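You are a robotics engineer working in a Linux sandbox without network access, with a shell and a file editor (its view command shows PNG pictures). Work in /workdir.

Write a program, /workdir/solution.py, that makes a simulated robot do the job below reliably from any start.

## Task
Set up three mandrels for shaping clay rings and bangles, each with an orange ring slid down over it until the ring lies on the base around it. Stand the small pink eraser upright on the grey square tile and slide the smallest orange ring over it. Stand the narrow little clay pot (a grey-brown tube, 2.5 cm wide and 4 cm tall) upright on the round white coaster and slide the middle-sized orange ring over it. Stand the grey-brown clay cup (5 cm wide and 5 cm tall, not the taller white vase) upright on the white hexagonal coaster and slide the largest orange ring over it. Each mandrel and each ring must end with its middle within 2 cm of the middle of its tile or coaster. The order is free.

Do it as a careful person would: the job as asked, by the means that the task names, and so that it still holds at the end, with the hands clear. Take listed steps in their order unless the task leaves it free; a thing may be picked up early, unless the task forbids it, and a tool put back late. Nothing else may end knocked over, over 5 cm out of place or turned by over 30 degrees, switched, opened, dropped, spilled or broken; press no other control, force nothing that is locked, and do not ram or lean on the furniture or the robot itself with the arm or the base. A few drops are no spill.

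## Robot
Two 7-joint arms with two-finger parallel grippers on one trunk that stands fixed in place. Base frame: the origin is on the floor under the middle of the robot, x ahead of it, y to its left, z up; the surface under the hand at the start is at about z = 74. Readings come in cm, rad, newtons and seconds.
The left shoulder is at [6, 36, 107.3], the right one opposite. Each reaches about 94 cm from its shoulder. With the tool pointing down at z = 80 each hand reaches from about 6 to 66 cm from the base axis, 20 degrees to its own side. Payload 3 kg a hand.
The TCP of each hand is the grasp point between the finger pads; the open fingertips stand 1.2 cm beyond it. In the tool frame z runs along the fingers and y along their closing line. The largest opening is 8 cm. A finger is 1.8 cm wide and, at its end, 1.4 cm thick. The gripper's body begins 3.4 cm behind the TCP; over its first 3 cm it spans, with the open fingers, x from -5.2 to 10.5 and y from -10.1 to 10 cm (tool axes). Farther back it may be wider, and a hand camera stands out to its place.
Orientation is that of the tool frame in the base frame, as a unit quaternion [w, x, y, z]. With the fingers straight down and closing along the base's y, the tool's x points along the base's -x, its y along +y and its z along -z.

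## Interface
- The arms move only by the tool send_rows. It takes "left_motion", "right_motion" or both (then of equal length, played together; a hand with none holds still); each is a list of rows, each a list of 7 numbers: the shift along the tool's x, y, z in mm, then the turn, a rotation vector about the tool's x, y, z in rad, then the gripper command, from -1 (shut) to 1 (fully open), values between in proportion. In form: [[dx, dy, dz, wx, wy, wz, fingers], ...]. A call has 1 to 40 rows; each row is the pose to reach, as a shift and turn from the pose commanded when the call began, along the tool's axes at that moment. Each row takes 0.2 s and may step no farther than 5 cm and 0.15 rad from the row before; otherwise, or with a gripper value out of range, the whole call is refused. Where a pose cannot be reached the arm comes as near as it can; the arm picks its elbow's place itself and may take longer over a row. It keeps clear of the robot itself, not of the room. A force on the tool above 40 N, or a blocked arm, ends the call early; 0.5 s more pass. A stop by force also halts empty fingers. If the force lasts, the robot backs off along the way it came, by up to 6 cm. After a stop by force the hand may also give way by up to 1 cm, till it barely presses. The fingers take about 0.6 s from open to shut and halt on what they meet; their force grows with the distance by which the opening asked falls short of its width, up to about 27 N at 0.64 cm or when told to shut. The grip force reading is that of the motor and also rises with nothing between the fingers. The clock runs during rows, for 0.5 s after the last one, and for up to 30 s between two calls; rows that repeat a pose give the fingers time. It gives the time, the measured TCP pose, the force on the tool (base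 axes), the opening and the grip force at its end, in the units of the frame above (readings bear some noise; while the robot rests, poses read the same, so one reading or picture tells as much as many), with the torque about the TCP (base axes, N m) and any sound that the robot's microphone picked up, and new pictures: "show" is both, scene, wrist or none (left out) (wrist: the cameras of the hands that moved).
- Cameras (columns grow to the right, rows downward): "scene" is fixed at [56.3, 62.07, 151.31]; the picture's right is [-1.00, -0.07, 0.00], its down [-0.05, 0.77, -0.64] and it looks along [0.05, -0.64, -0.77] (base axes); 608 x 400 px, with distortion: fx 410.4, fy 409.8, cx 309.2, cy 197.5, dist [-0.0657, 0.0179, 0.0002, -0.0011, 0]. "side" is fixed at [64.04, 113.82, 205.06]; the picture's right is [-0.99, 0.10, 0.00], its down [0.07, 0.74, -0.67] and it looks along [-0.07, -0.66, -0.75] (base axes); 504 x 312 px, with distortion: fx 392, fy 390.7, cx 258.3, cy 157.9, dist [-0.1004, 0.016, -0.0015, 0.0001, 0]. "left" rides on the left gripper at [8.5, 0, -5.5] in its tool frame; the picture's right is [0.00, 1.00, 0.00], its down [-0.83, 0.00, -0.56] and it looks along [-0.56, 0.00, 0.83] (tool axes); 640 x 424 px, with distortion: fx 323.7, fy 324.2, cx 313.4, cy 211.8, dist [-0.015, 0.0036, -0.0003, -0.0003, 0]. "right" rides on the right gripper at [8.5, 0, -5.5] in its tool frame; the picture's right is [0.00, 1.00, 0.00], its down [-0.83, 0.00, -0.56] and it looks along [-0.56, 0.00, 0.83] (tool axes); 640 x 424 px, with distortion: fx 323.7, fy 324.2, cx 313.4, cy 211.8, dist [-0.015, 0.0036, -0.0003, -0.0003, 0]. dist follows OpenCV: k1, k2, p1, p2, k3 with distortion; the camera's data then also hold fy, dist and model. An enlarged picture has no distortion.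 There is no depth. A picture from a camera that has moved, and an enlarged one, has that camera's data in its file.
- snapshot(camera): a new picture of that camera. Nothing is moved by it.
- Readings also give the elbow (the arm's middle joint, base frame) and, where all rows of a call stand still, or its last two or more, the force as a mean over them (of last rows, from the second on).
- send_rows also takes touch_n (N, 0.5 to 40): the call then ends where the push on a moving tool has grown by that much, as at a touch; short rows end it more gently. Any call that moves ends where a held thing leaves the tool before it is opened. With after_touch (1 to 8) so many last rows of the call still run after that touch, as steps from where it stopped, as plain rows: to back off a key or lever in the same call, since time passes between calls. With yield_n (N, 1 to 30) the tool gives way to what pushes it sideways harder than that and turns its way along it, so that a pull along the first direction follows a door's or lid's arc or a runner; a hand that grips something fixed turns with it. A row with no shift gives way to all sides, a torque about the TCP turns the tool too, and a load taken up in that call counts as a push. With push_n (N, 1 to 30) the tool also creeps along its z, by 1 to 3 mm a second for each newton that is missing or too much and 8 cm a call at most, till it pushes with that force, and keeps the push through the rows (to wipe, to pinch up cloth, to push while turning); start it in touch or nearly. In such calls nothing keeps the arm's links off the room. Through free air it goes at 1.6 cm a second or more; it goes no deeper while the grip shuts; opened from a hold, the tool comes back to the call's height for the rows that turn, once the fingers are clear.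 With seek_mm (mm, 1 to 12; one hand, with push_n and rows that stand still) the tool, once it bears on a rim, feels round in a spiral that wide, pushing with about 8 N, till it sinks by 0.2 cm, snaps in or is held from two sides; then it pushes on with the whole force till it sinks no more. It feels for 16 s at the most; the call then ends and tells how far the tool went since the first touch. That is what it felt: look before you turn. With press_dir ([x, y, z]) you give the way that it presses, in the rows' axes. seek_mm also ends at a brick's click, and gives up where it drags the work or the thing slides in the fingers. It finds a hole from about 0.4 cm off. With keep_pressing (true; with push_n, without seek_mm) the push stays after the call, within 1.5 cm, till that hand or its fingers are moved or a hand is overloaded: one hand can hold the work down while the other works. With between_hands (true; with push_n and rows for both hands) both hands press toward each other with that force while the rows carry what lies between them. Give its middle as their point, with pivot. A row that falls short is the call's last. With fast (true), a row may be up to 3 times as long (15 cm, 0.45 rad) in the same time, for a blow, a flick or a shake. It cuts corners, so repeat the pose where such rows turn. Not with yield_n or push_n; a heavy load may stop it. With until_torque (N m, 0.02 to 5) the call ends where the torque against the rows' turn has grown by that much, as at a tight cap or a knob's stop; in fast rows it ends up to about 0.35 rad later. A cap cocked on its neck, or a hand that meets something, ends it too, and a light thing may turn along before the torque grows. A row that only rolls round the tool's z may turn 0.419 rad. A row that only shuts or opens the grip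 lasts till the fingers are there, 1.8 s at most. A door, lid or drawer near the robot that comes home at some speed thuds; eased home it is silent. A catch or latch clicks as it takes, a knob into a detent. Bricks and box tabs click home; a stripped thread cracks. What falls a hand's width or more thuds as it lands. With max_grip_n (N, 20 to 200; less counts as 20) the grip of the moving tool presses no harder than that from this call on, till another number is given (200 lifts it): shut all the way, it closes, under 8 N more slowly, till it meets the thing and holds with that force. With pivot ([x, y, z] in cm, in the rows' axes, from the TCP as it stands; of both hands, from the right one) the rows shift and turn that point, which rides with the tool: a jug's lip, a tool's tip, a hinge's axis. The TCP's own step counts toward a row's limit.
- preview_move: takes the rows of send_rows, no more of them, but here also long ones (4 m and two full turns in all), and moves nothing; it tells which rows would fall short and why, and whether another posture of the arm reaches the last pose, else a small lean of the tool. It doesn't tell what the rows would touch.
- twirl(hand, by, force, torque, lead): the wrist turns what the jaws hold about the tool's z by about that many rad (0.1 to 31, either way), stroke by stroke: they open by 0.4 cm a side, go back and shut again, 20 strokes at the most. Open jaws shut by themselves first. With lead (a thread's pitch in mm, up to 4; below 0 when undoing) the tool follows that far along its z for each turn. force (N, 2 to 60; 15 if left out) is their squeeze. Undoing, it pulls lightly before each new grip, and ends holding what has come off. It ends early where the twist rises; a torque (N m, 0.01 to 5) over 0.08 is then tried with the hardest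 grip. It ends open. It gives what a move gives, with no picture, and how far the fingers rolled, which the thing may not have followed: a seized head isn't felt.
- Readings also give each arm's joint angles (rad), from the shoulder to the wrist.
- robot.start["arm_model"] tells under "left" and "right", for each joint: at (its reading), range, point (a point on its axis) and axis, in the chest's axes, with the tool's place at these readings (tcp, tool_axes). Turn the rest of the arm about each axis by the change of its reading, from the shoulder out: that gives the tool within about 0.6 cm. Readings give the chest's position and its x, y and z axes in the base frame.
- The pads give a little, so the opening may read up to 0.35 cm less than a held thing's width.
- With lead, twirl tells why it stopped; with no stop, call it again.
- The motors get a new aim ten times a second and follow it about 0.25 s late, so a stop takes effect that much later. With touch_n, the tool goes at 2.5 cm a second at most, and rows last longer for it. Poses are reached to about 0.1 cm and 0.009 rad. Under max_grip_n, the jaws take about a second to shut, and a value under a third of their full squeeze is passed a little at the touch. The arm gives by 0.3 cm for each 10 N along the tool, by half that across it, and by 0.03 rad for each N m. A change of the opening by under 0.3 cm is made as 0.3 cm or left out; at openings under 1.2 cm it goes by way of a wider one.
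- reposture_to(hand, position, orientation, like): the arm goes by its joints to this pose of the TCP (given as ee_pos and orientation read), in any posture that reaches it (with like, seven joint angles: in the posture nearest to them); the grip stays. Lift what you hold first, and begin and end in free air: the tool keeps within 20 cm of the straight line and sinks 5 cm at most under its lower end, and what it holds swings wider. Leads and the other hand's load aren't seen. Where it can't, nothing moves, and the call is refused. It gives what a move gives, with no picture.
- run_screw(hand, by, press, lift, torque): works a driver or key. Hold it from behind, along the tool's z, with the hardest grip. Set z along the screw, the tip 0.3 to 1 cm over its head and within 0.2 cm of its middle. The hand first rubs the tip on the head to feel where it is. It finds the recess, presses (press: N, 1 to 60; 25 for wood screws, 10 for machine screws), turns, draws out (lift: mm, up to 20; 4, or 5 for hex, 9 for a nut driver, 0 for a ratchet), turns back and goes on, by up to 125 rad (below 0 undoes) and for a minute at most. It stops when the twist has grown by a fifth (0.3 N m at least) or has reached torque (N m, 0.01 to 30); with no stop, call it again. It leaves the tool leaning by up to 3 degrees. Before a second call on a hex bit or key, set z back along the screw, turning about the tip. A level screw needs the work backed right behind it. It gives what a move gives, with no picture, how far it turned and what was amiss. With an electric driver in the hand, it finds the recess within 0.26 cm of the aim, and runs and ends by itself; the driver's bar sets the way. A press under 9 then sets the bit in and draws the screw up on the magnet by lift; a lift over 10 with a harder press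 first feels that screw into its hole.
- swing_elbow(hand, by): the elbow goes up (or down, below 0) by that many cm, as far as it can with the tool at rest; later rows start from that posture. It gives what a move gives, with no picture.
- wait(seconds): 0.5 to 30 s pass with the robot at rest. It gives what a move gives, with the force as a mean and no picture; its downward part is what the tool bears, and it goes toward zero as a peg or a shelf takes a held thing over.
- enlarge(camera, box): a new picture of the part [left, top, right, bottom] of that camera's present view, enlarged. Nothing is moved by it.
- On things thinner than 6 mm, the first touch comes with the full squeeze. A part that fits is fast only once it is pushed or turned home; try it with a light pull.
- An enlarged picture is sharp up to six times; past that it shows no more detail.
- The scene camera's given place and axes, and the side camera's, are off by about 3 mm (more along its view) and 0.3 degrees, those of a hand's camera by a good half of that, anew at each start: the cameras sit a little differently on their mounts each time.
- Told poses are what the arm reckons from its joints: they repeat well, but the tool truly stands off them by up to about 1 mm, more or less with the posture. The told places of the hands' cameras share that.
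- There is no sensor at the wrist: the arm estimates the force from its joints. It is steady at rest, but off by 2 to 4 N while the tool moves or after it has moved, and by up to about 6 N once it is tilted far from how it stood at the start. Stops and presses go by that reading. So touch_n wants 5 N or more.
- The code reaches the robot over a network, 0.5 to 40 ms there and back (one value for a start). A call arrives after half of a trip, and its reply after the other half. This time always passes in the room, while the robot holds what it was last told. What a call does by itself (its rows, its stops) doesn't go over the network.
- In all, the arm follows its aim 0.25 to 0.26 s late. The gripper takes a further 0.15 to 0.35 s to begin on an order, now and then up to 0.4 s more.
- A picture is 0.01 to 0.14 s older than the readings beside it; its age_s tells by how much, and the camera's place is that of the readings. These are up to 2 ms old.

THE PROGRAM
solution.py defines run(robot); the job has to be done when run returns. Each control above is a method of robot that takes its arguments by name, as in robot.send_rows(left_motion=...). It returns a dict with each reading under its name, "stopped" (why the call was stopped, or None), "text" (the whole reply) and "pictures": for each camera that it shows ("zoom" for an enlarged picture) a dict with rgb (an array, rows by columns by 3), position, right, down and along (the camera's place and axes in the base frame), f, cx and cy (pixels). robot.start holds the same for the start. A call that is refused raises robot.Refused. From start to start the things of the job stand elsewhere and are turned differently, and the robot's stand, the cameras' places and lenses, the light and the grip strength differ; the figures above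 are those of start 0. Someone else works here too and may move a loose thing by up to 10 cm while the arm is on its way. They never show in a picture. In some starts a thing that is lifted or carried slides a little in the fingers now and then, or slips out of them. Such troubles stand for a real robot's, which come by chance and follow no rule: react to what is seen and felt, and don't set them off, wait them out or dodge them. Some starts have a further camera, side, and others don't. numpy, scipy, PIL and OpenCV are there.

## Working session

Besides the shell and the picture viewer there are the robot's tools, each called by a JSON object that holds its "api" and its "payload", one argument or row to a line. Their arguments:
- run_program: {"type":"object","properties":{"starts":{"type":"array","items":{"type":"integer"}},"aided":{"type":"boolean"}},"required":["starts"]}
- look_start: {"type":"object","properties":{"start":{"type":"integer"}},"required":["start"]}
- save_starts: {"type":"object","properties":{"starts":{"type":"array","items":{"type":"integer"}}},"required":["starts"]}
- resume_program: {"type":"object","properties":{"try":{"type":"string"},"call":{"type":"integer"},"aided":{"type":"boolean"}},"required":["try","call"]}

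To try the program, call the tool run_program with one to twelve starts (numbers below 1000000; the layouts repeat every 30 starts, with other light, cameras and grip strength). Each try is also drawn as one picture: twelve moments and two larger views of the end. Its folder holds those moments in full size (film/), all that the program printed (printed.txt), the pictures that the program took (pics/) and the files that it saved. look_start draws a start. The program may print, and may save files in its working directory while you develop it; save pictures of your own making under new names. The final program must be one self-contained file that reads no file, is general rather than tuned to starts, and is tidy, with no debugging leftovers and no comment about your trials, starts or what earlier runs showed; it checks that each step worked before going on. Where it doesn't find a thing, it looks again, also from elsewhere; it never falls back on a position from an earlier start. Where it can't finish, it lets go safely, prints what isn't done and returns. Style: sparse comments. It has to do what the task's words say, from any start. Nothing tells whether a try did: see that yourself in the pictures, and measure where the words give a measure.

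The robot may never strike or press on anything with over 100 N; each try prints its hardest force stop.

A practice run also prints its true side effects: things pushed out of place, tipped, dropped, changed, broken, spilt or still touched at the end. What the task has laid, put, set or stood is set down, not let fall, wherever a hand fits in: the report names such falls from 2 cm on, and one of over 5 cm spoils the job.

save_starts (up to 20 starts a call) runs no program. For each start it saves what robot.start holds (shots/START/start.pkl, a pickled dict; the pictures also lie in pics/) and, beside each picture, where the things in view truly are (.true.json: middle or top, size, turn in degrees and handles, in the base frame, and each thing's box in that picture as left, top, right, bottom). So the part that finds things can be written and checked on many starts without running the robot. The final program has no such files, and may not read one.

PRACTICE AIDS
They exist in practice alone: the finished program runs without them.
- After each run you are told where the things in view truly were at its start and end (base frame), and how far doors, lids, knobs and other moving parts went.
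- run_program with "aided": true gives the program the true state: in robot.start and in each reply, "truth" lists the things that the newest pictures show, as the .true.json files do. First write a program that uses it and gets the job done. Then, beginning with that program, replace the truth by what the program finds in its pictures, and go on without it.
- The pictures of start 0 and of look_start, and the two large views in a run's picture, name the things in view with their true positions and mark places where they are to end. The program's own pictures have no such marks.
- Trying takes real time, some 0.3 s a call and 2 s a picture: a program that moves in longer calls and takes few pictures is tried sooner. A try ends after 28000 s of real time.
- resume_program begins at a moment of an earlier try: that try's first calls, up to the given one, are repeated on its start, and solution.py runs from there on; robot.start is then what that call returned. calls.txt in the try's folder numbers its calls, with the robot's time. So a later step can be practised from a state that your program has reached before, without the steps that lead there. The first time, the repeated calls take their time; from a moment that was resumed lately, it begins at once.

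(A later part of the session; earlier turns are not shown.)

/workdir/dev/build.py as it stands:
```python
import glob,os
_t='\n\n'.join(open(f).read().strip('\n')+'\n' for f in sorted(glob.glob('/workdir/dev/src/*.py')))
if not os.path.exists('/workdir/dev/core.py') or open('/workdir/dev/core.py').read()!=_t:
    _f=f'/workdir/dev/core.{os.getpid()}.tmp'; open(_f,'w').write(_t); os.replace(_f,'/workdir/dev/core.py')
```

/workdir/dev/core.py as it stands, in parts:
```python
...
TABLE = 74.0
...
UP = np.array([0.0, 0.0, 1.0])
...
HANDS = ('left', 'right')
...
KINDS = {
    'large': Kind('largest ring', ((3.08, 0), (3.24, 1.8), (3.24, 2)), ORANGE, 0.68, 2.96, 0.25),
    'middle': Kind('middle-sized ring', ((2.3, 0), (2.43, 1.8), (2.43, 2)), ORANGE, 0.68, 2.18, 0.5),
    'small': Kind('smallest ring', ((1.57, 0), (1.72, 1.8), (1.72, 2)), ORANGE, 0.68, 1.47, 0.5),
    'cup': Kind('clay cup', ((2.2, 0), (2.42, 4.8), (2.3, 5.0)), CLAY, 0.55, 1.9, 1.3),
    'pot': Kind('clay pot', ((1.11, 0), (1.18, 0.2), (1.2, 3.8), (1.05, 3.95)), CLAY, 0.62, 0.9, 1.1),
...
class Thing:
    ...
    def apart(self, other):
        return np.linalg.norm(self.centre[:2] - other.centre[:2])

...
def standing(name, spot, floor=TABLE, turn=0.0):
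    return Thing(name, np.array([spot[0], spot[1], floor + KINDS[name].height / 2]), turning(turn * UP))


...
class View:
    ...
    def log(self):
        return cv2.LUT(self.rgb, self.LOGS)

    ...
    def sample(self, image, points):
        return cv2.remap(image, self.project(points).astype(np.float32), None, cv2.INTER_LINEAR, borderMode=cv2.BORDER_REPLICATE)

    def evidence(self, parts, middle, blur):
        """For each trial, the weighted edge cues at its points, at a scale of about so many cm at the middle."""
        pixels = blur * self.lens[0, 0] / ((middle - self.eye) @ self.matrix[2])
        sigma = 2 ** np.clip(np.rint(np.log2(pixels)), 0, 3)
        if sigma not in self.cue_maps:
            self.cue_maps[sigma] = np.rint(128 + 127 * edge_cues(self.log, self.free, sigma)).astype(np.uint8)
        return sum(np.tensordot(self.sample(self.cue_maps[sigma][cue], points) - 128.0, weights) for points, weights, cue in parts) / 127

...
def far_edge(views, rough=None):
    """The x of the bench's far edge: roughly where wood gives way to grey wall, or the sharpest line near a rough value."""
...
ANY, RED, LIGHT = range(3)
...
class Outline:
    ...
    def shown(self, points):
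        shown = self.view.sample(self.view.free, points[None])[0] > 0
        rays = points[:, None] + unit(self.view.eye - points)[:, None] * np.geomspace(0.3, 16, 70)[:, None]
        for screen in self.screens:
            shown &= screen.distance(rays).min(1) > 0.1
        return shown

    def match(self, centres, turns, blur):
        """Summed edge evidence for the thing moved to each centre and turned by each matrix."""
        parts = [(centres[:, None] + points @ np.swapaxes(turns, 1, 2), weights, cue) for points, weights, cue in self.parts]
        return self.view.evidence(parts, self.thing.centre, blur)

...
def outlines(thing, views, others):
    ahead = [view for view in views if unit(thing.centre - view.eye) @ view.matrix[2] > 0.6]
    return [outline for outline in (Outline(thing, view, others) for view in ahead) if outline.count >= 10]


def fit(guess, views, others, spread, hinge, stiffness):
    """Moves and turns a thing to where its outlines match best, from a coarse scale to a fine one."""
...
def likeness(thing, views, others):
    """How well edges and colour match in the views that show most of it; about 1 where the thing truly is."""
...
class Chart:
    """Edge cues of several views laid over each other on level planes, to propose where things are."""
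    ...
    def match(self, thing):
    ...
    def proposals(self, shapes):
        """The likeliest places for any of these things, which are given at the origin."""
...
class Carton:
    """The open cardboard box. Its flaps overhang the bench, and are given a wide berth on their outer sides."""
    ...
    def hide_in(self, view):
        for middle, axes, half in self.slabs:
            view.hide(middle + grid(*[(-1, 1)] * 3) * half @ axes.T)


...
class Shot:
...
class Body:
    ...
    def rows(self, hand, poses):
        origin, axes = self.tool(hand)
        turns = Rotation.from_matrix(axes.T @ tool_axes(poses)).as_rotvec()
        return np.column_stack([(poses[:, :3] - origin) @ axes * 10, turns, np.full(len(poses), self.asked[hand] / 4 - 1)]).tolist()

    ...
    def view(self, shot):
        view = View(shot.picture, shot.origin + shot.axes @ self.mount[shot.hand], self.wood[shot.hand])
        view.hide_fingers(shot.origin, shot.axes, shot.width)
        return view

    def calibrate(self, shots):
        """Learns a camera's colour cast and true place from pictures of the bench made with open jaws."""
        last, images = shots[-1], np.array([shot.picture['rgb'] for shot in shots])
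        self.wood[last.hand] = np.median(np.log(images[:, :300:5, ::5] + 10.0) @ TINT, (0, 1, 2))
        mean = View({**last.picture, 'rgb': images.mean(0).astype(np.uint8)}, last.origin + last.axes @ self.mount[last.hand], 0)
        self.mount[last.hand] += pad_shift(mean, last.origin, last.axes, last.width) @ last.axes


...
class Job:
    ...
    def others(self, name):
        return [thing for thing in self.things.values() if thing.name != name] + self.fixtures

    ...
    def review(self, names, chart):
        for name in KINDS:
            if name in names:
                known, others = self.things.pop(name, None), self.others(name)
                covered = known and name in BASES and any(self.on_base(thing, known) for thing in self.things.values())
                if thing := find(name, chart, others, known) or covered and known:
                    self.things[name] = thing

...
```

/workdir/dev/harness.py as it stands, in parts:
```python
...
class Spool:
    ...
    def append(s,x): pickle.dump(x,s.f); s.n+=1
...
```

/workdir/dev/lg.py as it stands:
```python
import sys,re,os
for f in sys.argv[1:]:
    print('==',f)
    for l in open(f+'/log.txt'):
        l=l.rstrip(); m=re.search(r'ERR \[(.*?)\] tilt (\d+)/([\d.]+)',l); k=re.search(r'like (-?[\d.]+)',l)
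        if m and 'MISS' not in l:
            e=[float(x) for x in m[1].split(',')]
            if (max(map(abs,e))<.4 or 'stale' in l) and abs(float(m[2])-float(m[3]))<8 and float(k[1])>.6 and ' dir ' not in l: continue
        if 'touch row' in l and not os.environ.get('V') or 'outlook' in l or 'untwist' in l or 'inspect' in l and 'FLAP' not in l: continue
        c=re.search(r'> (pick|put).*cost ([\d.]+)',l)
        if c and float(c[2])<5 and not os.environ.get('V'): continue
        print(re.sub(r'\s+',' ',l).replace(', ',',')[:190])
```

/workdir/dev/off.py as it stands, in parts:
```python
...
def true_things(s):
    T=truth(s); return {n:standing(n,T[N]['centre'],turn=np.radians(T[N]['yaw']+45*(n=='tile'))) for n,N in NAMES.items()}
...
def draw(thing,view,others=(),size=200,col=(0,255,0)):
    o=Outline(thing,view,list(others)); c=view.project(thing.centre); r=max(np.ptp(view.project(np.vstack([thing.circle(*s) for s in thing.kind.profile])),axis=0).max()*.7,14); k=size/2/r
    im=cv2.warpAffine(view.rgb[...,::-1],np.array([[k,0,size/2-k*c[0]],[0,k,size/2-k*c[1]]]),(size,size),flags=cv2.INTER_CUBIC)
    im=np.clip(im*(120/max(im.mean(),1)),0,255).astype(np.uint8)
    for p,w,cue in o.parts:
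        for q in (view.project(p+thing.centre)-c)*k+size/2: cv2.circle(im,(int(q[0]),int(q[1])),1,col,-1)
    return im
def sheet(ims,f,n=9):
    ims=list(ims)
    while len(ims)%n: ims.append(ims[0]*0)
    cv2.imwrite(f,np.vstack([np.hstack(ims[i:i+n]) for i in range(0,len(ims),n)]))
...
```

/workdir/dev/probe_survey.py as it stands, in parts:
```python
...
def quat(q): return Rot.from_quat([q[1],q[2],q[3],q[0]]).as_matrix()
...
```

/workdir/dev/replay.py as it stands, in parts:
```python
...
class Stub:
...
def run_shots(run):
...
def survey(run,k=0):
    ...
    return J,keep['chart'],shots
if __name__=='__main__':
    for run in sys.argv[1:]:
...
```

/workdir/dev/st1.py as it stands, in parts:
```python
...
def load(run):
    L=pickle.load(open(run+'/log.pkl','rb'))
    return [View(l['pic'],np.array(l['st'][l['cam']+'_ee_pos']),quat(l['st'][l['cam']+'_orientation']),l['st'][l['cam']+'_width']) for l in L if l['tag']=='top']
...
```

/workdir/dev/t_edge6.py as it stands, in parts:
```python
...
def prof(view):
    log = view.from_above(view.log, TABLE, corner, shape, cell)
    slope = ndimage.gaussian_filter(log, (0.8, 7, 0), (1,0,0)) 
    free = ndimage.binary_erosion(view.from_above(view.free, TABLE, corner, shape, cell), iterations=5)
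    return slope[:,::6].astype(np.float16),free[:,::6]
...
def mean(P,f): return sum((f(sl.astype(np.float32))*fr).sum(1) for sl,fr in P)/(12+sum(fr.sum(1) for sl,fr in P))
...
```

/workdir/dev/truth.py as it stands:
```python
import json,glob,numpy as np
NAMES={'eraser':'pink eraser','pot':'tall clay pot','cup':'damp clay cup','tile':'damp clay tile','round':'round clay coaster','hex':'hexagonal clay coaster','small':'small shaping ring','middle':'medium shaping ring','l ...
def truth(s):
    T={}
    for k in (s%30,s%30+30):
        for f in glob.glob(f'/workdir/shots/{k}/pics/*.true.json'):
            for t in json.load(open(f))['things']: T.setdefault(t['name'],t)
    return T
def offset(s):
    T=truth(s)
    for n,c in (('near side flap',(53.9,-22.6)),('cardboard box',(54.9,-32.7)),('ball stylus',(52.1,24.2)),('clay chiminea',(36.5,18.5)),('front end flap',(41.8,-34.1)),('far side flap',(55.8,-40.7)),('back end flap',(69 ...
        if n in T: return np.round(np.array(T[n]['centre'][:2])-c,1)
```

```bash
cd /workdir && cp dev/core.py solution.py && V=1 python3 dev/lg.py runs/043_start1019 | grep -v "   find \(large\|middle\|small\|hex\|round\|tile\|pot\|cup\) 18\|outlook\|refine\|touch" | cut -c1-170 | head -70
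```

```text
== runs/043_start1019
[0 294s] > survey
[38 332s] find middle 18 middle@[53.02,0.42,75.0] like 0.73 ERR [0.02,0.02,-0.7] tilt 0/0
[38 332s] find small 18 small@[57.78,-10.47,75.0] like 1.07 ERR [0.08,-0.07,-0.7] tilt 0/0
[38 332s] find cup 18 cup@[39.44,-29.72,76.46] ax[0.28,-0.96,0.02] like 0.89 ERR [-0.16,0.08,0.06] tilt 89/89 dir -74/-153.0
[38 332s] find pot 18 pot@[53.03,0.65,75.97] like 1.14 ERR [0.03,0.15,-0.73] tilt 0/0
[38 332s] find eraser 18 eraser@[57.72,-10.14,75.2] like 1.11 ERR [0.12,0.06,-0.7] tilt 0/0
[38 332s] find tile 18 None MISS
[38 332s] lead tile 18 tile@[43.44,53.45,74.35] like 0.68 ERR [-14.06,63.85,0.05] tilt 0/0
[38 332s] lead tile 18 tile@[28.67,-49.25,74.35] like 0.62 ERR [-28.83,-38.85,0.05] tilt 0/0
[38 332s] lead tile 18 None MISS
[38 332s] > look_round [43.44,53.45,74.35]
[46 370s] find tile 3 None MISS
[55 382s] find tile 3 None MISS
[55 382s] > look_round [28.67,-49.25,74.35]
[68 400s] find tile 3 None MISS
[78 413s] find tile 3 None MISS
[78 413s] > survey
[121 460s] find small 18 small@[57.77,-10.47,75.0] like 1.06 ERR [0.07,-0.07,-0.7] tilt 0/0
[121 460s] find cup 18 cup@[39.45,-29.77,76.46] ax[0.28,-0.96,0.02] like 0.93 ERR [-0.15,0.03,0.06] tilt 89/89 dir -74/-153.0
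[121 460s] find eraser 18 eraser@[57.72,-10.18,75.2] like 1.05 ERR [0.12,0.02,-0.7] tilt 0/0
[121 460s] find tile 18 None MISS
[121 460s] lead tile 18 tile@[49.37,52.9,74.35] like 0.73 ERR [-8.13,63.3,0.05] tilt 0/0
[121 460s] lead tile 18 tile@[28.66,-49.3,74.35] like 0.63 ERR [-28.84,-38.9,0.05] tilt 0/0
[121 460s] lead tile 18 None MISS
[121 460s] > look_round [49.37,52.9,74.35]
[129 499s] find tile 3 None MISS
[139 512s] find tile 3 None MISS
[139 512s] > look_round [28.66,-49.3,74.35]
[152 530s] find tile 3 None MISS
[162 545s] find tile 3 None MISS
[162 545s] > pick cup left [39.27,-29.82,78.42,16.32,-31.0] aside 3 cost 92.3
[176 588s] find cup 1 cup@[39.51,-29.77,76.46] ax[0.31,-0.95,0.02] like 1.04 ERR [-0.09,0.03,0.06] tilt 89/89 dir -72/-153.0
[178 591s] find cup 1 cup@[39.5,-29.53,76.46] ax[0.41,-0.91,0.02] like 0.77 ERR [-0.1,0.27,0.06] tilt 89/89 dir -66/-153.0
[181 598s] load [0.93,-0.07,2.1] up -30 w 5.01 like 0.47 ERR [0.16,0.05,-0.17] tilt 89/89 dir -74/-154.0
[182 599s] > put goal(None,None,[47.0,-9.5]) LAY left [47.07,-10.43,78.55,-90.0,0.0] aside 0 cost 0.3
[183 601s] send_rows put {} left hand out of reach,approached as far as the arm can: row 5 (row 5: the arm would meet the other arm; short by 1.8 cm and 0.0 rad)
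[183 601s] PRINT Trying again: the left arm fell short.
[184 602s] > unwind left
[188 606s] > put goal(None,None,[47.0,-9.5]) LAY left [47.53,-9.86,78.66,-40.0,-8.0] aside 0 cost 2.1
[192 614s] load [0.62,-0.05,2.07] up -29 w 4.98 like 0.58 ERR [0.08,0.04,-0.18] tilt 89/87 dir -130/145.0
[194 616s] load [0.51,-0.06,2.07] up -30 w 4.98 like 0.64 ERR [0.12,0.04,-0.07] tilt 89/87 dir -130/145.0
[197 619s] load [0.51,-0.06,2.07] up -30 w 4.98 like 0.55 ERR [0.05,0.09,-0.04] tilt 89/87 dir -129/146.0
[200 622s] find cup 1 cup@[46.65,-9.32,76.42] ax[-0.6,-0.8,0.0] like 0.69 ERR [0.15,0.08,0.02] tilt 90/88 dir -127/145.0
[200 622s] > pick cup right [46.65,-9.32,78.39,142.79,0.0] aside 0 cost 0.7
[211 668s] find cup 1 cup@[46.61,-9.36,76.42] ax[-0.63,-0.77,0.0] like 1.01 ERR [0.11,0.04,0.02] tilt 90/88 dir -129/145.0
[213 672s] find cup 1 cup@[46.64,-9.31,76.42] ax[-0.65,-0.76,0.0] like 0.98 ERR [0.14,0.09,0.02] tilt 90/88 dir -130/145.0
[216 677s] load [0.01,0.04,1.95] up -90 w 5.01 like 0.72 ERR [0.04,-0.01,0.02] tilt 90/89 dir -127/145.0
[217 678s] > put goal(None,None,[47.0,-9.5]) LAY right [47.21,-9.31,78.35,50.0,8.0] aside 0 cost 0.9
[221 684s] load [0.01,0.04,1.95] up -90 w 4.98 like 0.58 ERR [0.15,0.07,-0.07] tilt 90/87 dir 140/61.0
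[223 687s] load [0.07,-0.02,1.99] up -88 w 4.98 like 0.83 ERR [0.19,-0.05,-0.09] tilt 90/87 dir 140/61.0
[226 689s] load [0.07,-0.02,1.99] up -88 w 4.98 like 0.49 ERR [0.13,0.02,-0.18] tilt 90/87 dir 140/60.0
[229 694s] find cup 1 cup@[46.91,-9.4,76.42] ax[-0.76,0.65,0.0] like 0.82 ERR [0.01,-0.1,0.02] tilt 90/89 dir 139/55.0
[229 694s] > pick cup right [45.65,-8.3,76.64,139.14,50.0] aside 0 cost 6.4
[233 702s] find cup 1 cup@[46.95,-9.33,76.42] ax[-0.76,0.65,0.0] like 0.85 ERR [0.05,-0.03,0.02] tilt 90/89 dir 139/55.0
[235 706s] find cup 1 cup@[46.97,-9.38,76.42] ax[-0.77,0.64,0.0] like 0.80 ERR [0.07,-0.08,0.02] tilt 90/89 dir 140/55.0
[238 710s] load [0.88,0.03,1.48] up -40 w 4.7 like 0.44 ERR [0.07,-0.08,0.02] tilt 90/89 dir 139/55.0
[239 712s] > put goal(hex,None,[0.0,0.0]) right [63.07,-0.12,78.99,90.0,-38.0] aside 0 cost 3.3
[244 719s] find hex 1 hex@[62.99,0.26,74.35] like 0.54 ERR [-0.01,0.26,0.05] tilt 0/0
[252 727s] > pick large left [64.02,26.87,76.1,30.0,0.0] aside 0 cost 2.5
[267 751s] > put goal(hex,cup,[0.0,0.0]) left [63.04,0.28,76.85,-40.0,0.0] aside 0 cost 0.0
[283 774s] > leave
[287 783s] PRINT Not done: the pink eraser on the square tile with the smallest ring round it.
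[287 783s] END mem 253
```

```bash
cd /workdir/dev && cat > t_tile2.py <<'EOF'
from replay import *
L=[l for l in pickle.load(open('/workdir/runs/043_start1019/log.pkl','rb')) if l['tag']=='survey'][:18]
J,_=run_shots('041_start1019'); first=[Shot(l['cam'],l['pic'],np.array(l['st'][l['cam']+'_ee_pos']),quat(l['st'][l['cam']+'_orientation']),l['st'][l['cam']+'_width']) for l in L]
def sweep():
    for h in HANDS: J.body.calibrate([s for s in first if s.hand==h])
    return [J.body.view(s) for s in first]
J.sweep=sweep; keep={}; J.look_round=lambda s:None; review=J.review
def rev(names,chart): keep['c']=chart; review(names,chart)
J.review=rev; J.survey(); chart=keep['c']; o=J.others('tile')
t=standing('tile',(57.5,-10.4),turn=np.radians(-56+45))
f=fit(t,chart.views,o,[.3,.3,.1,.06],UP,(.03,.03,1,.09)); print('like',likeness(t,chart.views,o),f.centre,likeness(f,chart.views,o))
shapes=[standing('tile',(0,0),TABLE,a) for a in np.arange(0,np.pi/2,.13)]
m=np.array([chart.match(s) for s in shapes]).max(0); i=np.rint((t.centre[:2]-chart.corner)/chart.CELL).astype(int); print('chart at truth',m[i[0]-4:i[0]+5,i[1]-4:i[1]+5].max())
for p in chart.proposals(shapes):
    j=np.rint((p.centre[:2]-chart.corner)/chart.CELL).astype(int); print(p.centre.round(1),m[tuple(j)].round(2),round(likeness(p,chart.views,o),2))
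sheet([draw(f,x.view,o,200) for x in outlines(f,chart.views,o)],'/workdir/dev/m1.png',7)
EOF
python3 t_tile2.py
```

```text
like 0.7254747686604076 [ 57.56 -10.31  74.33] 0.772200447709267
chart at truth 0.45959577
[58.6 54.4 74.4] 0.56 -0.54
[ 31.4 -19.5  74.4] 0.52 -0.77
[ 37.8 -11.1  74.4] 0.5 0.46
[49.1 52.5 74.4] 0.5 0.47
[43.7 53.6 74.4] 0.48 0.52
[ 28.7 -49.2  74.4] 0.48 0.59
[65.2 53.7 74.4] 0.47 0.43
[28.7 28.3 74.4] 0.47 -0.4
```

View /workdir/dev/m1.png

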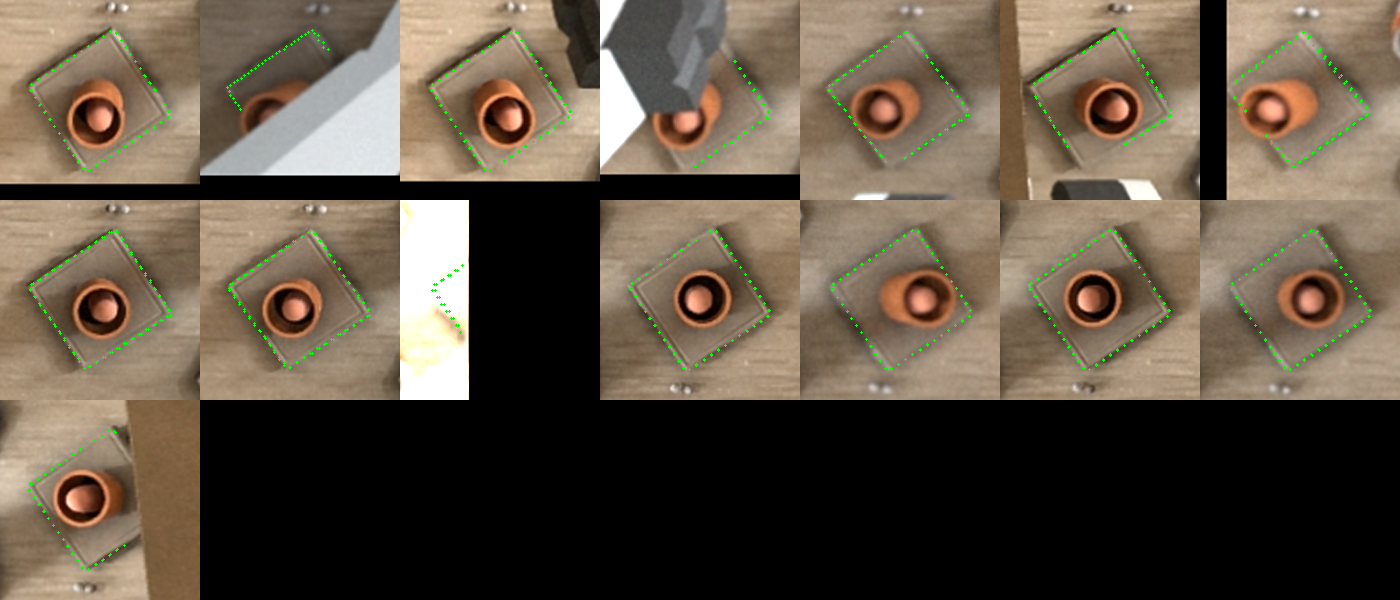

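{"api": "save_starts", "payload": {
  "starts": [1000,1001,1002,1003,1004,1005,1006,1007,1008,1009,1010,1011,1012,1013,1015,1016,1018,1020,1021,1022]
}}

```text
shots/1000: start.pkl, pics/000_scene.true.json, pics/000_right.true.json, pics/000_left.true.json, pics/000_side.true.json
shots/1001: start.pkl, pics/000_scene.true.json, pics/000_right.true.json, pics/000_left.true.json, pics/000_side.true.json
shots/1002: start.pkl, pics/000_scene.true.json, pics/000_right.true.json, pics/000_left.true.json, pics/000_side.true.json
shots/1003: start.pkl, pics/000_scene.true.json, pics/000_right.true.json, pics/000_left.true.json, pics/000_side.true.json
shots/1004: start.pkl, pics/000_scene.true.json, pics/000_right.true.json, pics/000_left.true.json, pics/000_side.true.json
shots/1005: start.pkl, pics/000_scene.true.json, pics/000_right.true.json, pics/000_left.true.json, pics/000_side.true.json
shots/1006: start.pkl, pics/000_scene.true.json, pics/000_right.true.json, pics/000_left.true.json, pics/000_side.true.json
shots/1007: start.pkl, pics/000_scene.true.json, pics/000_right.true.json, pics/000_left.true.json, pics/000_side.true.json
shots/1008: start.pkl, pics/000_scene.true.json, pics/000_right.true.json, pics/000_left.true.json, pics/000_side.true.json
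shots/1009: start.pkl, pics/000_scene.true.json, pics/000_right.true.json, pics/000_left.true.json, pics/000_side.true.json
shots/1010: start.pkl, pics/000_scene.true.json, pics/000_right.true.json, pics/000_left.true.json, pics/000_side.true.json
shots/1011: start.pkl, pics/000_scene.true.json, pics/000_right.true.json, pics/000_left.true.json, pics/000_side.true.json
shots/1012: start.pkl, pics/000_scene.true.json, pics/000_right.true.json, pics/000_left.true.json, pics/000_side.true.json
shots/1013: start.pkl, pics/000_scene.true.json, pics/000_right.true.json, pics/000_left.true.json, pics/000_side.true.json
shots/1015: start.pkl, pics/000_scene.true.json, pics/000_right.true.json, pics/000_left.true.json, pics/000_side.true.json
shots/1016: start.pkl, pics/000_scene.true.json, pics/000_right.true.json, pics/000_left.true.json, pics/000_side.true.json
shots/1018: start.pkl, pics/000_scene.true.json, pics/000_right.true.json, pics/000_left.true.json, pics/000_side.true.json
shots/1020: start.pkl, pics/000_scene.true.json, pics/000_right.true.json, pics/000_left.true.json, pics/000_side.true.json
shots/1021: start.pkl, pics/000_scene.true.json, pics/000_right.true.json, pics/000_left.true.json, pics/000_side.true.json
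shots/1022: start.pkl, pics/000_scene.true.json, pics/000_right.true.json, pics/000_left.true.json, pics/000_side.true.json
```

```bash
cd /workdir/dev && cat > t_margin.py <<'EOF'
from replay import *
def views_of(run):
    f=f'/workdir/runs/{run}/log.pkl'
    if os.path.exists(f):
        A=pickle.load(open(f,'rb')); L=[l for l in A if l['tag']=='survey'][:18]
        st=dict(A[0]['st'],pictures={l['cam']:l['pic'] for l in A[:2]}); J=Job(Stub(st))
        first=[Shot(l['cam'],l['pic'],np.array(l['st'][l['cam']+'_ee_pos']),quat(l['st'][l['cam']+'_orientation']),l['st'][l['cam']+'_width']) for l in L]
    else:
        J,shots=run_shots(run); first=list(shots.values())[:18]
    for h in HANDS: J.body.calibrate([s for s in first if s.hand==h])
    return J,[J.body.view(s) for s in first]
def peaks(chart,shapes,n=30):
    M=np.array([chart.match(t) for t in shapes],np.float32); b=M.max(0)
    P=sorted(np.argwhere((b==ndimage.maximum_filter(b,11))&(b>.3)),key=lambda p:-b[tuple(p)])[:n]
    return [(b[x,y],replace(shapes[M[:,x,y].argmax()],centre=shapes[0].centre+np.append(chart.corner+chart.CELL*np.array([x,y]),0))) for x,y in P]
if __name__=='__main__':
  for run in sys.argv[1:]:
    s=int(run.split('start')[-1]); J,V=views_of(run); T=true_things(s%30); o=offset(s%30)
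    edge=far_edge(V,J.edge); C=Carton(54.9+o[0],-32.7+o[1],np.radians(6.3))
    for v in V: C.hide_in(v)
    chart=Chart(V,(edge-23,0),(24,60)); out=[]; others=[C]
    for n in KINDS:
        k=KINDS[n].corners; P=peaks(chart,[standing(n,(0,0),TABLE,a) for a in (np.arange(0,2*np.pi/k,.13) if k else [0])])
        if n in('tile','eraser','cup','pot'):
            like=np.array([likeness(p,V,others) for _,p in P]); hit=[i for i,(_,p) in enumerate(P) if p.apart(T[n])<1.2]
            if hit:
                i=hit[0]; fl=lambda p:likeness(fit(p,V,others,[.3,.3,.1,.06*(k>0)],UP,(.03,.03,1,.09)),V,others)
                wrong=[j for j in np.argsort(-like) if P[j][1].apart(T[n])>3][:2]
                out.append(f'{n} #{i+1} L#{(like[:8]>like[i]).sum()+1}/{(like[:20]>like[i]).sum()+1} {fl(P[i][1]):.2f}>{max([fl(P[j][1]) for j in wrong],default=0):.2f}')
            else: out.append(f'{n} NONE')
        else:
            hit=[i for i,(_,p) in enumerate(P) if p.apart(T[n])<1.2]
            if not hit or hit[0]>2: out.append(f'{n} #{hit[:1]}')
        others.append(T[n])
    print(s,*out,sep=' | ',flush=True)
EOF
python3 - <<'EOF'
import pickle,sys
sys.path.insert(0,'/workdir/dev')
from off import *
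th,room,fix=pickle.load(open('/workdir/dev/cache/p1019.pkl','rb')); m,a,h=fix[0].slabs[0]; print(m,np.degrees(np.arctan2(a[1,0],a[0,0])),offset(29))
EOF
export OMP_NUM_THREADS=1; A=$(cd ../runs; ls -d 035_start57[1-9] 035_start58* 036_* ); B=$(cd ../runs; ls -d 037_* 041_start101* 041_start102[012]); (python3 t_margin.py $A > /tmp/ma.txt 2>&1 & python3 t_margin.py $B > /tmp/mb.txt 2>&1; wait); cat /tmp/ma.txt /tmp/mb.txt
```

```text
[ 54.9  -32.26  80.2 ] 7.267249621611601 [0. 0.]
571 | cup #1 L#1/1 1.09>0.38 | pot #1 L#1/1 1.17>0.47 | eraser #1 L#1/1 0.95>0.11 | tile #1 L#1/1 1.03>0.80
572 | cup #1 L#1/1 1.08>0.42 | pot #1 L#1/1 1.17>0.51 | eraser #1 L#1/1 0.96>0.11 | tile #1 L#1/1 1.20>0.75
573 | cup #1 L#1/1 1.03>0.45 | pot #1 L#1/1 1.23>0.49 | eraser #1 L#1/1 1.00>0.12 | tile #1 L#1/1 1.13>0.70
574 | cup #1 L#1/1 1.12>0.35 | pot #1 L#1/1 1.29>0.43 | eraser #1 L#1/1 0.76>0.10 | tile #1 L#1/1 1.17>0.86
575 | cup #1 L#1/1 1.09>0.38 | pot #1 L#1/1 1.11>0.43 | eraser #1 L#1/1 1.04>0.12 | tile #1 L#1/1 0.98>0.78
576 | cup #1 L#1/1 1.15>0.34 | pot #1 L#1/1 1.27>0.46 | eraser #1 L#1/1 0.98>0.00 | tile #1 L#1/1 1.05>0.84
577 | cup #1 L#1/1 1.18>0.37 | pot #1 L#1/1 1.27>0.50 | eraser #1 L#1/1 0.98>0.08 | tile #1 L#1/1 1.09>0.75
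578 | cup #1 L#1/1 1.12>0.40 | pot #1 L#1/1 1.31>0.50 | eraser #2 L#1/1 0.95>0.04 | tile #1 L#1/1 1.13>0.75
579 | cup #1 L#1/1 1.07>0.37 | pot #1 L#1/1 1.28>0.43 | eraser #1 L#1/1 0.91>0.03 | tile #1 L#1/1 1.25>0.77
580 | cup #1 L#1/1 1.19>0.42 | pot #1 L#1/1 1.24>0.53 | eraser #1 L#1/1 0.94>0.08 | tile #1 L#1/1 0.96>0.81
581 | cup #1 L#1/1 1.07>0.36 | pot #1 L#1/1 1.25>0.47 | eraser #1 L#1/1 0.97>0.08 | tile #1 L#1/1 1.31>0.69
582 | cup #1 L#1/1 1.03>0.49 | pot #1 L#1/1 1.12>0.28 | eraser #1 L#1/1 0.95>0.12 | tile #1 L#1/1 1.19>0.67
583 | cup #1 L#1/1 1.04>0.41 | pot #1 L#1/1 1.20>0.42 | eraser #1 L#1/1 1.02>0.18 | tile #1 L#1/1 1.03>0.68
584 | cup #1 L#1/1 0.99>0.38 | pot #1 L#1/1 1.12>0.20 | eraser #1 L#1/1 0.97>0.14 | tile #1 L#1/1 1.00>0.76
585 | cup #1 L#1/1 1.21>0.33 | pot #1 L#1/1 1.26>0.41 | eraser #1 L#1/1 0.95>0.08 | tile #1 L#2/2 0.95>0.69
586 | cup #1 L#1/1 1.12>0.36 | pot #1 L#1/1 1.19>0.53 | eraser #1 L#1/1 0.88>0.11 | tile #1 L#1/1 1.07>0.69
587 | cup #1 L#1/1 1.26>0.62 | pot #1 L#1/1 1.20>0.47 | eraser #1 L#1/1 0.95>0.09 | tile #1 L#1/1 1.02>0.79
588 | cup #1 L#1/1 1.14>0.40 | pot #1 L#1/1 1.15>0.36 | eraser #2 L#1/1 0.88>0.15 | tile #1 L#1/1 1.01>0.66
589 | cup #1 L#1/1 1.21>0.40 | pot #1 L#1/1 1.24>0.45 | eraser #1 L#1/1 0.85>0.06 | tile #1 L#1/1 0.98>0.76
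590 | cup #1 L#1/1 1.11>0.42 | pot #1 L#1/1 1.28>0.47 | eraser #1 L#1/1 0.93>0.32 | tile #1 L#1/1 1.07>0.74
591 | cup #1 L#1/1 1.05>0.26 | pot #1 L#1/1 1.29>0.46 | eraser #1 L#1/1 1.01>0.15 | tile #1 L#1/1 1.12>0.75
592 | cup #1 L#1/1 1.11>0.42 | pot #1 L#1/1 1.23>0.48 | eraser #1 L#1/1 0.86>0.06 | tile #1 L#1/1 1.06>0.71
600 | cup #1 L#1/1 1.03>0.44 | pot #1 L#1/1 1.26>0.55 | eraser #1 L#1/1 0.92>0.11 | tile #1 L#1/1 1.14>0.75
1000 | cup #1 L#1/1 1.24>0.41 | pot #1 L#1/1 1.27>0.44 | eraser #1 L#1/1 0.91>0.06 | tile #1 L#1/1 1.02>0.75
1001 | cup #1 L#1/1 1.03>0.41 | pot #1 L#1/1 1.23>0.37 | eraser #1 L#1/1 0.96>0.08 | tile #1 L#1/1 1.34>0.78
1002 | cup #1 L#1/1 1.09>0.38 | pot #1 L#1/1 1.15>0.48 | eraser #1 L#1/1 0.94>0.12 | tile #1 L#1/1 1.23>0.68
1003 | cup #1 L#1/1 1.11>0.37 | pot #1 L#1/1 1.17>0.42 | eraser #1 L#1/1 0.99>0.12 | tile #1 L#1/1 1.18>0.75
1004 | cup #1 L#1/1 1.11>0.44 | pot #1 L#1/1 1.21>0.37 | eraser #1 L#1/1 1.00>0.20 | tile #1 L#1/1 1.15>0.70
1005 | cup #1 L#1/1 1.21>0.42 | pot #1 L#1/1 1.29>0.52 | eraser #1 L#1/1 0.88>0.14 | tile #1 L#1/1 0.99>0.72
1006 | cup #1 L#1/1 1.19>0.39 | pot #1 L#1/1 1.26>0.47 | eraser #1 L#1/1 0.89>0.12 | tile #1 L#1/1 1.12>0.68
1007 | cup #1 L#1/1 1.21>0.43 | pot #1 L#1/1 1.22>0.50 | eraser #1 L#1/1 0.87>0.03 | tile #1 L#1/2 0.96>0.75
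1008 | cup #1 L#1/1 1.03>0.38 | pot #1 L#1/1 1.05>0.52 | eraser #1 L#1/1 0.91>0.06 | tile #1 L#1/1 1.08>0.70
1009 | cup #1 L#1/1 1.29>0.35 | pot #1 L#1/1 1.25>0.42 | eraser #1 L#1/1 0.91>0.10 | tile #1 L#1/1 1.15>0.78
1010 | cup #1 L#1/1 1.12>0.41 | pot #1 L#1/1 1.30>0.47 | eraser #1 L#1/1 0.91>0.00 | tile #1 L#1/1 1.02>0.72
1011 | cup #1 L#1/1 1.03>0.28 | pot #1 L#1/1 1.25>0.43 | eraser #1 L#1/1 0.98>0.10 | tile #1 L#1/1 0.99>0.75
1012 | cup #1 L#1/1 1.08>0.54 | pot #1 L#1/1 1.27>0.51 | eraser #1 L#1/1 0.97>-0.00 | tile #1 L#1/1 1.14>0.74
1013 | cup #1 L#1/1 1.04>0.37 | pot #1 L#1/1 1.24>0.48 | eraser #1 L#1/1 0.88>0.04 | tile #1 L#1/1 1.09>0.79
1014 | cup #1 L#1/1 1.05>0.43 | pot #1 L#1/1 1.13>0.42 | eraser #1 L#1/1 0.66>0.01 | tile #1 L#2/3 0.81>0.80
1015 | cup #1 L#1/1 1.12>0.38 | pot #1 L#1/1 1.32>0.52 | eraser #2 L#1/1 0.99>0.09 | tile #1 L#1/1 1.07>0.79
1016 | cup #1 L#1/1 1.07>0.43 | pot #1 L#1/1 1.16>0.53 | eraser #1 L#1/1 0.98>0.02 | tile #1 L#1/1 1.09>0.69
1017 | cup #1 L#1/1 1.08>0.40 | pot #1 L#1/1 1.32>0.48 | eraser #2 L#2/2 0.75>0.00 | tile #1 L#2/2 1.01>0.76
1018 | cup #1 L#1/1 1.12>0.31 | pot #1 L#1/1 1.30>0.48 | eraser #1 L#1/1 0.90>-0.03 | tile #1 L#1/1 1.25>0.75
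1019 | cup #1 L#1/1 1.19>0.48 | pot #1 L#1/1 1.16>0.28 | eraser #1 L#1/1 0.93>0.11 | tile #1 L#1/1 1.05>0.71
1020 | cup #1 L#1/1 1.10>0.43 | pot #1 L#1/1 1.29>0.51 | eraser #1 L#1/1 0.97>0.00 | tile #1 L#1/1 1.10>0.77
1021 | cup #1 L#1/1 1.09>0.36 | pot #1 L#1/1 1.22>0.37 | eraser #1 L#1/1 0.94>0.11 | tile #1 L#1/1 1.16>0.70
1022 | cup #1 L#1/1 1.01>0.41 | pot #1 L#1/1 1.16>0.44 | eraser #1 L#1/1 0.95>0.07 | tile #1 L#1/1 1.06>0.71
```

```bash
cd /workdir/dev && cat > t_tilefalse.py <<'EOF'
from t_margin import *
for run in sys.argv[1:]:
    s=int(run.split('start')[-1]); J,V=views_of(run); T=true_things(s%30); o=offset(s%30)
    edge=far_edge(V,J.edge); C=Carton(54.9+o[0],-32.3+o[1],np.radians(7.2))
    for v in V: C.hide_in(v)
    chart=Chart(V,(edge-23,0),(24,60)); others=[C]+[T[n] for n in KINDS if n!='tile']
    P=peaks(chart,[standing('tile',(0,0),TABLE,a) for a in np.arange(0,np.pi/2,.13)],12)
    F=[fit(p,V,others,[.3,.3,.1,.06],UP,(.03,.03,1,.09)) for _,p in sorted(P,key=lambda p:-likeness(p[1],V,others))[:6]]
    F=[(likeness(f,V,others),f) for f in F]
    pickle.dump([(w,vars(f),f.apart(T['tile'])<1.2,f.centre[:2]-o) for w,f in F],open(f'/workdir/dev/cache/tile_{run}.pkl','wb'))
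EOF
export OMP_NUM_THREADS=1; A=$(cd ../runs; ls -d 035_start57[1-9] 035_start58* 036_* ); B=$(cd ../runs; ls -d 037_* 041_start101* 041_start102[012]); (python3 t_tilefalse.py $A > /tmp/ma.txt 2>&1 & python3 t_tilefalse.py $B > /tmp/mb.txt 2>&1; wait); cat /tmp/ma.txt /tmp/mb.txt; python3 - <<'EOF'
import glob,pickle,collections,numpy as np
D=collections.defaultdict(list)
for f in glob.glob('/workdir/dev/cache/tile_0*.pkl'):
    for w,t,ok,p in pickle.load(open(f,'rb')):
        if not ok and w>.55:
            key=next((k for k in D if np.hypot(*(p-k))<2.5),tuple(p.round().tolist())); D[key].append(round(float(w),2))
for k,v in sorted(D.items(),key=lambda kv:-max(kv[1])): print(k,len(v),max(v))
EOF
```

```text
(33.0, 57.0) 10 0.9
(29.0, -49.0) 39 0.85
(67.0, 46.0) 12 0.8
(43.0, -49.0) 4 0.8
(50.0, 54.0) 25 0.79
(44.0, 54.0) 20 0.76
(66.0, 0.0) 1 0.75
(47.0, -49.0) 5 0.73
(66.0, 17.0) 1 0.71
(65.0, 54.0) 8 0.69
(33.0, -49.0) 13 0.69
(37.0, -11.0) 18 0.65
(29.0, 34.0) 31 0.65
(60.0, 8.0) 1 0.62
(32.0, -4.0) 1 0.55
```

```bash
cd /workdir/dev && cat > t_tileprof.py <<'EOF'
from t_margin import *
OFF=np.arange(-1.5,1.01,.05)
for run in sys.argv[1:]:
    s=int(run.split('start')[-1]); J,V=views_of(run); T=true_things(s%30); o=offset(s%30)
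    C=Carton(54.9+o[0],-32.3+o[1],np.radians(7.2))
    for v in V: C.hide_in(v)
    others=[C]+[T[n] for n in KINDS if n!='tile']; rows=[]
    for w,t,ok,p in pickle.load(open(f'/workdir/dev/cache/tile_{run}.pkl','rb')):
        if w<.45 and not ok: continue
        t=Thing(**t); O=outlines(t,V,others); prof=[]; ev=[]; cnt=[]
        for x in O:
            v=x.view; log=v.log; pr=np.full((4,len(OFF)),np.nan); e=np.zeros((2,4)); c=np.zeros((2,4))
            for k in range(4):
                a=np.pi/4+k*np.pi/2; n=t.axes@[np.cos(a),np.sin(a),0]; u=np.cross(UP,n)
                pts=t.centre+.33*UP+(3.3+OFF)[:,None,None]*n+np.linspace(-2.5,2.5,15)[:,None]*u
                good=v.sample(v.free,pts).all(0)&x.shown(pts[30])
                if good.sum()>5: pr[k]=v.sample(log,pts)[:,good].mean((1,2))
                for (pp,ww,cue) in x.parts:
                    m=(pp@n>abs(pp@u))
                    if m.any(): j=int(cue==LIGHT); e[j,k]=v.evidence([((t.centre+pp[m])[None],ww[m],cue)],t.centre,.04)[0]; c[j,k]=m.sum()
            prof.append(pr); ev.append(e); cnt.append(c)
        rows.append(dict(s=s,w=w,ok=ok,p=p,prof=np.array(prof),ev=np.array(ev),cnt=np.array(cnt)))
    pickle.dump(rows,open(f'/workdir/dev/cache/tprof_{run}.pkl','wb'))
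EOF
export OMP_NUM_THREADS=1; A=$(cd ../runs; ls -d 035_start57[1-9] 035_start58* 036_* ); B=$(cd ../runs; ls -d 037_* 041_start101* 041_start102[012]); (python3 t_tileprof.py $A > /tmp/ma.txt 2>&1 & python3 t_tileprof.py $B > /tmp/mb.txt 2>&1; wait); cat /tmp/ma.txt /tmp/mb.txt; python3 - <<'EOF'
import glob,pickle,numpy as np,warnings
warnings.simplefilter('ignore'); np.set_printoptions(precision=2,suppress=True,linewidth=200)
R=[r for f in glob.glob('/workdir/dev/cache/tprof_*.pkl') for r in pickle.load(open(f,'rb'))]
T=[r for r in R if r['ok']]; F=[r for r in R if not r['ok']]; print(len(T),len(F))
P=np.array([np.nanmean(r['prof'],(0,1)) for r in T]); P-=P[:,:5].mean(1,keepdims=True)
print('profile x100',(100*P.mean(0)[::2]).round().astype(int)); print('sd',(100*P.std(0)[::2]).round().astype(int))
def rep(name,f):
    a=np.array([f(r) for r in T]); b=np.array([f(r) for r in F]); print(name,'true',np.sort(a)[:4],np.median(a).round(2),'false',np.sort(b)[-4:])
rep('w',lambda r:r['w'])
side=lambda r,j=slice(None):np.sort(r['ev'][:,j].sum((0,1))/(r['cnt'][:,j].sum((0,1))+12))
rep('min side',lambda r:side(r)[0]); rep('2 weakest',lambda r:side(r)[:2].mean()); rep('min any',lambda r:side(r,slice(0,1))[0]); rep('min light',lambda r:side(r,slice(1,2))[0]); rep('2 any',lambda r:side(r,slice(0,1))[:2].mean())
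rep('any',lambda r:side(r,slice(0,1)).mean());rep('light',lambda r:side(r,slice(1,2)).mean())
EOF
```

```text
46 225
profile x100 [  0   0   0   0   0   0   0   0   0   0   0  -3  -4  -1   1  -2 -10 -18 -22 -22 -20 -16 -13  -9  -6  -4]
sd [0 0 0 0 0 0 0 0 0 1 1 1 1 1 2 3 2 3 4 5 5 5 5 5 5 5]
w true [0.78 0.97 0.98 0.98] 1.08 false [0.8  0.81 0.85 0.9 ]
min side true [0.19 0.21 0.21 0.21] 0.3 false [0.17 0.18 0.19 0.19]
2 weakest true [0.26 0.27 0.28 0.28] 0.34 false [0.19 0.19 0.2  0.2 ]
min any true [0.18 0.19 0.2  0.23] 0.3 false [0.1  0.11 0.12 0.16]
min light true [0.04 0.11 0.13 0.15] 0.3 false [0.21 0.21 0.21 0.22]
2 any true [0.27 0.27 0.28 0.28] 0.34 false [0.19 0.19 0.2  0.2 ]
any true [0.35 0.36 0.37 0.37] 0.43 false [0.32 0.33 0.33 0.34]
light true [0.3  0.33 0.34 0.36] 0.43 false [0.33 0.33 0.34 0.34]
```

```bash
cd /workdir/dev && python3 - <<'EOF'
import glob,pickle,numpy as np,warnings
warnings.simplefilter('ignore'); np.set_printoptions(precision=3,suppress=True,linewidth=200)
R=[r for f in glob.glob('/workdir/dev/cache/tprof_*.pkl') for r in pickle.load(open(f,'rb'))]
T=[r for r in R if r['ok']]; F=[r for r in R if not r['ok']]
def rep(name,f):
    a=np.array([f(r) for r in T]); b=np.array([f(r) for r in F]); print(name,'true',np.sort(a)[:4],np.median(a).round(3),'false',np.sort(b)[-4:],np.median(b).round(3))
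I=lambda o:int(round((o+1.5)/.05))
def groove(r,a=-.6,g=-.35,b=-.12):
    p=r['prof']; return np.minimum(p[...,I(a)],p[...,I(b)])-p[...,I(g)]
def g2(r):
    p=r['prof']; return (p[...,I(-.6)]+p[...,I(-.12)])/2-p[...,I(-.35)]
rep('min-groove mean',lambda r:np.nanmean(np.clip(groove(r),-.05,.08)))
rep('min-groove median',lambda r:np.nanmedian(groove(r)))
rep('curv median',lambda r:np.nanmedian(g2(r)))
rep('curv mean clip',lambda r:np.nanmean(np.clip(g2(r),-.05,.05)))
rep('share curv>.015',lambda r:np.nanmean(np.where(np.isnan(g2(r)),np.nan,g2(r)>.015)))
def valley(r):
    p=r['prof'][...,I(-.7):I(0.)+1]; banks=np.minimum(np.maximum.accumulate(p,-1),np.maximum.accumulate(p[...,::-1],-1)[...,::-1]); return (banks-p).max(-1)
rep('valley median',lambda r:np.nanmedian(valley(r)))
side=lambda r,j=slice(None):np.sort(r['ev'][:,j].sum((0,1))/(r['cnt'][:,j].sum((0,1))+12))
rep('w+g',lambda r:r['w']+10*np.clip(np.nanmedian(g2(r))-.03,-.04,0))
rep('w*sides',lambda r:r['w']*min(1,side(r)[:2].mean()/side(r).mean()/.75))
rep('evenness',lambda r:side(r)[:2].mean()/side(r).mean())
# per-view (single view) separation
a=np.concatenate([np.nanmedian(g2(r),1) for r in T]); b=np.concatenate([np.nanmedian(g2(r),1) for r in F]); print(np.nanpercentile(a,[2,10,50]),np.nanpercentile(b,[50,90,98]))
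EOF
```

```text
min-groove mean true [-0.014 -0.009 -0.005 -0.002] 0.017 false [-0.008 -0.008 -0.006  0.   ] -0.024
min-groove median true [-0.033 -0.026 -0.016 -0.016] 0.016 false [-0.001 -0.001 -0.     0.   ] -0.024
curv median true [-0.007 -0.005 -0.001  0.001] 0.028 false [0.007 0.013 0.017 0.066] -0.004
curv mean clip true [-0.002 -0.002  0.001  0.002] 0.017 false [0.013 0.015 0.018 0.02 ] -0.009
share curv>.015 true [0.268 0.342 0.37  0.375] 0.592 false [0.455 0.455 0.545 0.545] 0.095
valley median true [0.015 0.017 0.024 0.024] 0.062 false [0.026 0.037 0.038 0.043] 0.001
w+g true [0.418 0.7   0.72  0.752] 1.037 false [0.519 0.529 0.557 0.607] 0.303
w*sides true [0.784 0.842 0.901 0.904] 1.054 false [0.619 0.627 0.638 0.647] 0.178
evenness true [0.628 0.634 0.655 0.668] 0.78 false [0.758 0.765 0.776 0.813] 0.211
[-0.072 -0.036  0.031] [-0.005  0.007  0.021]
```

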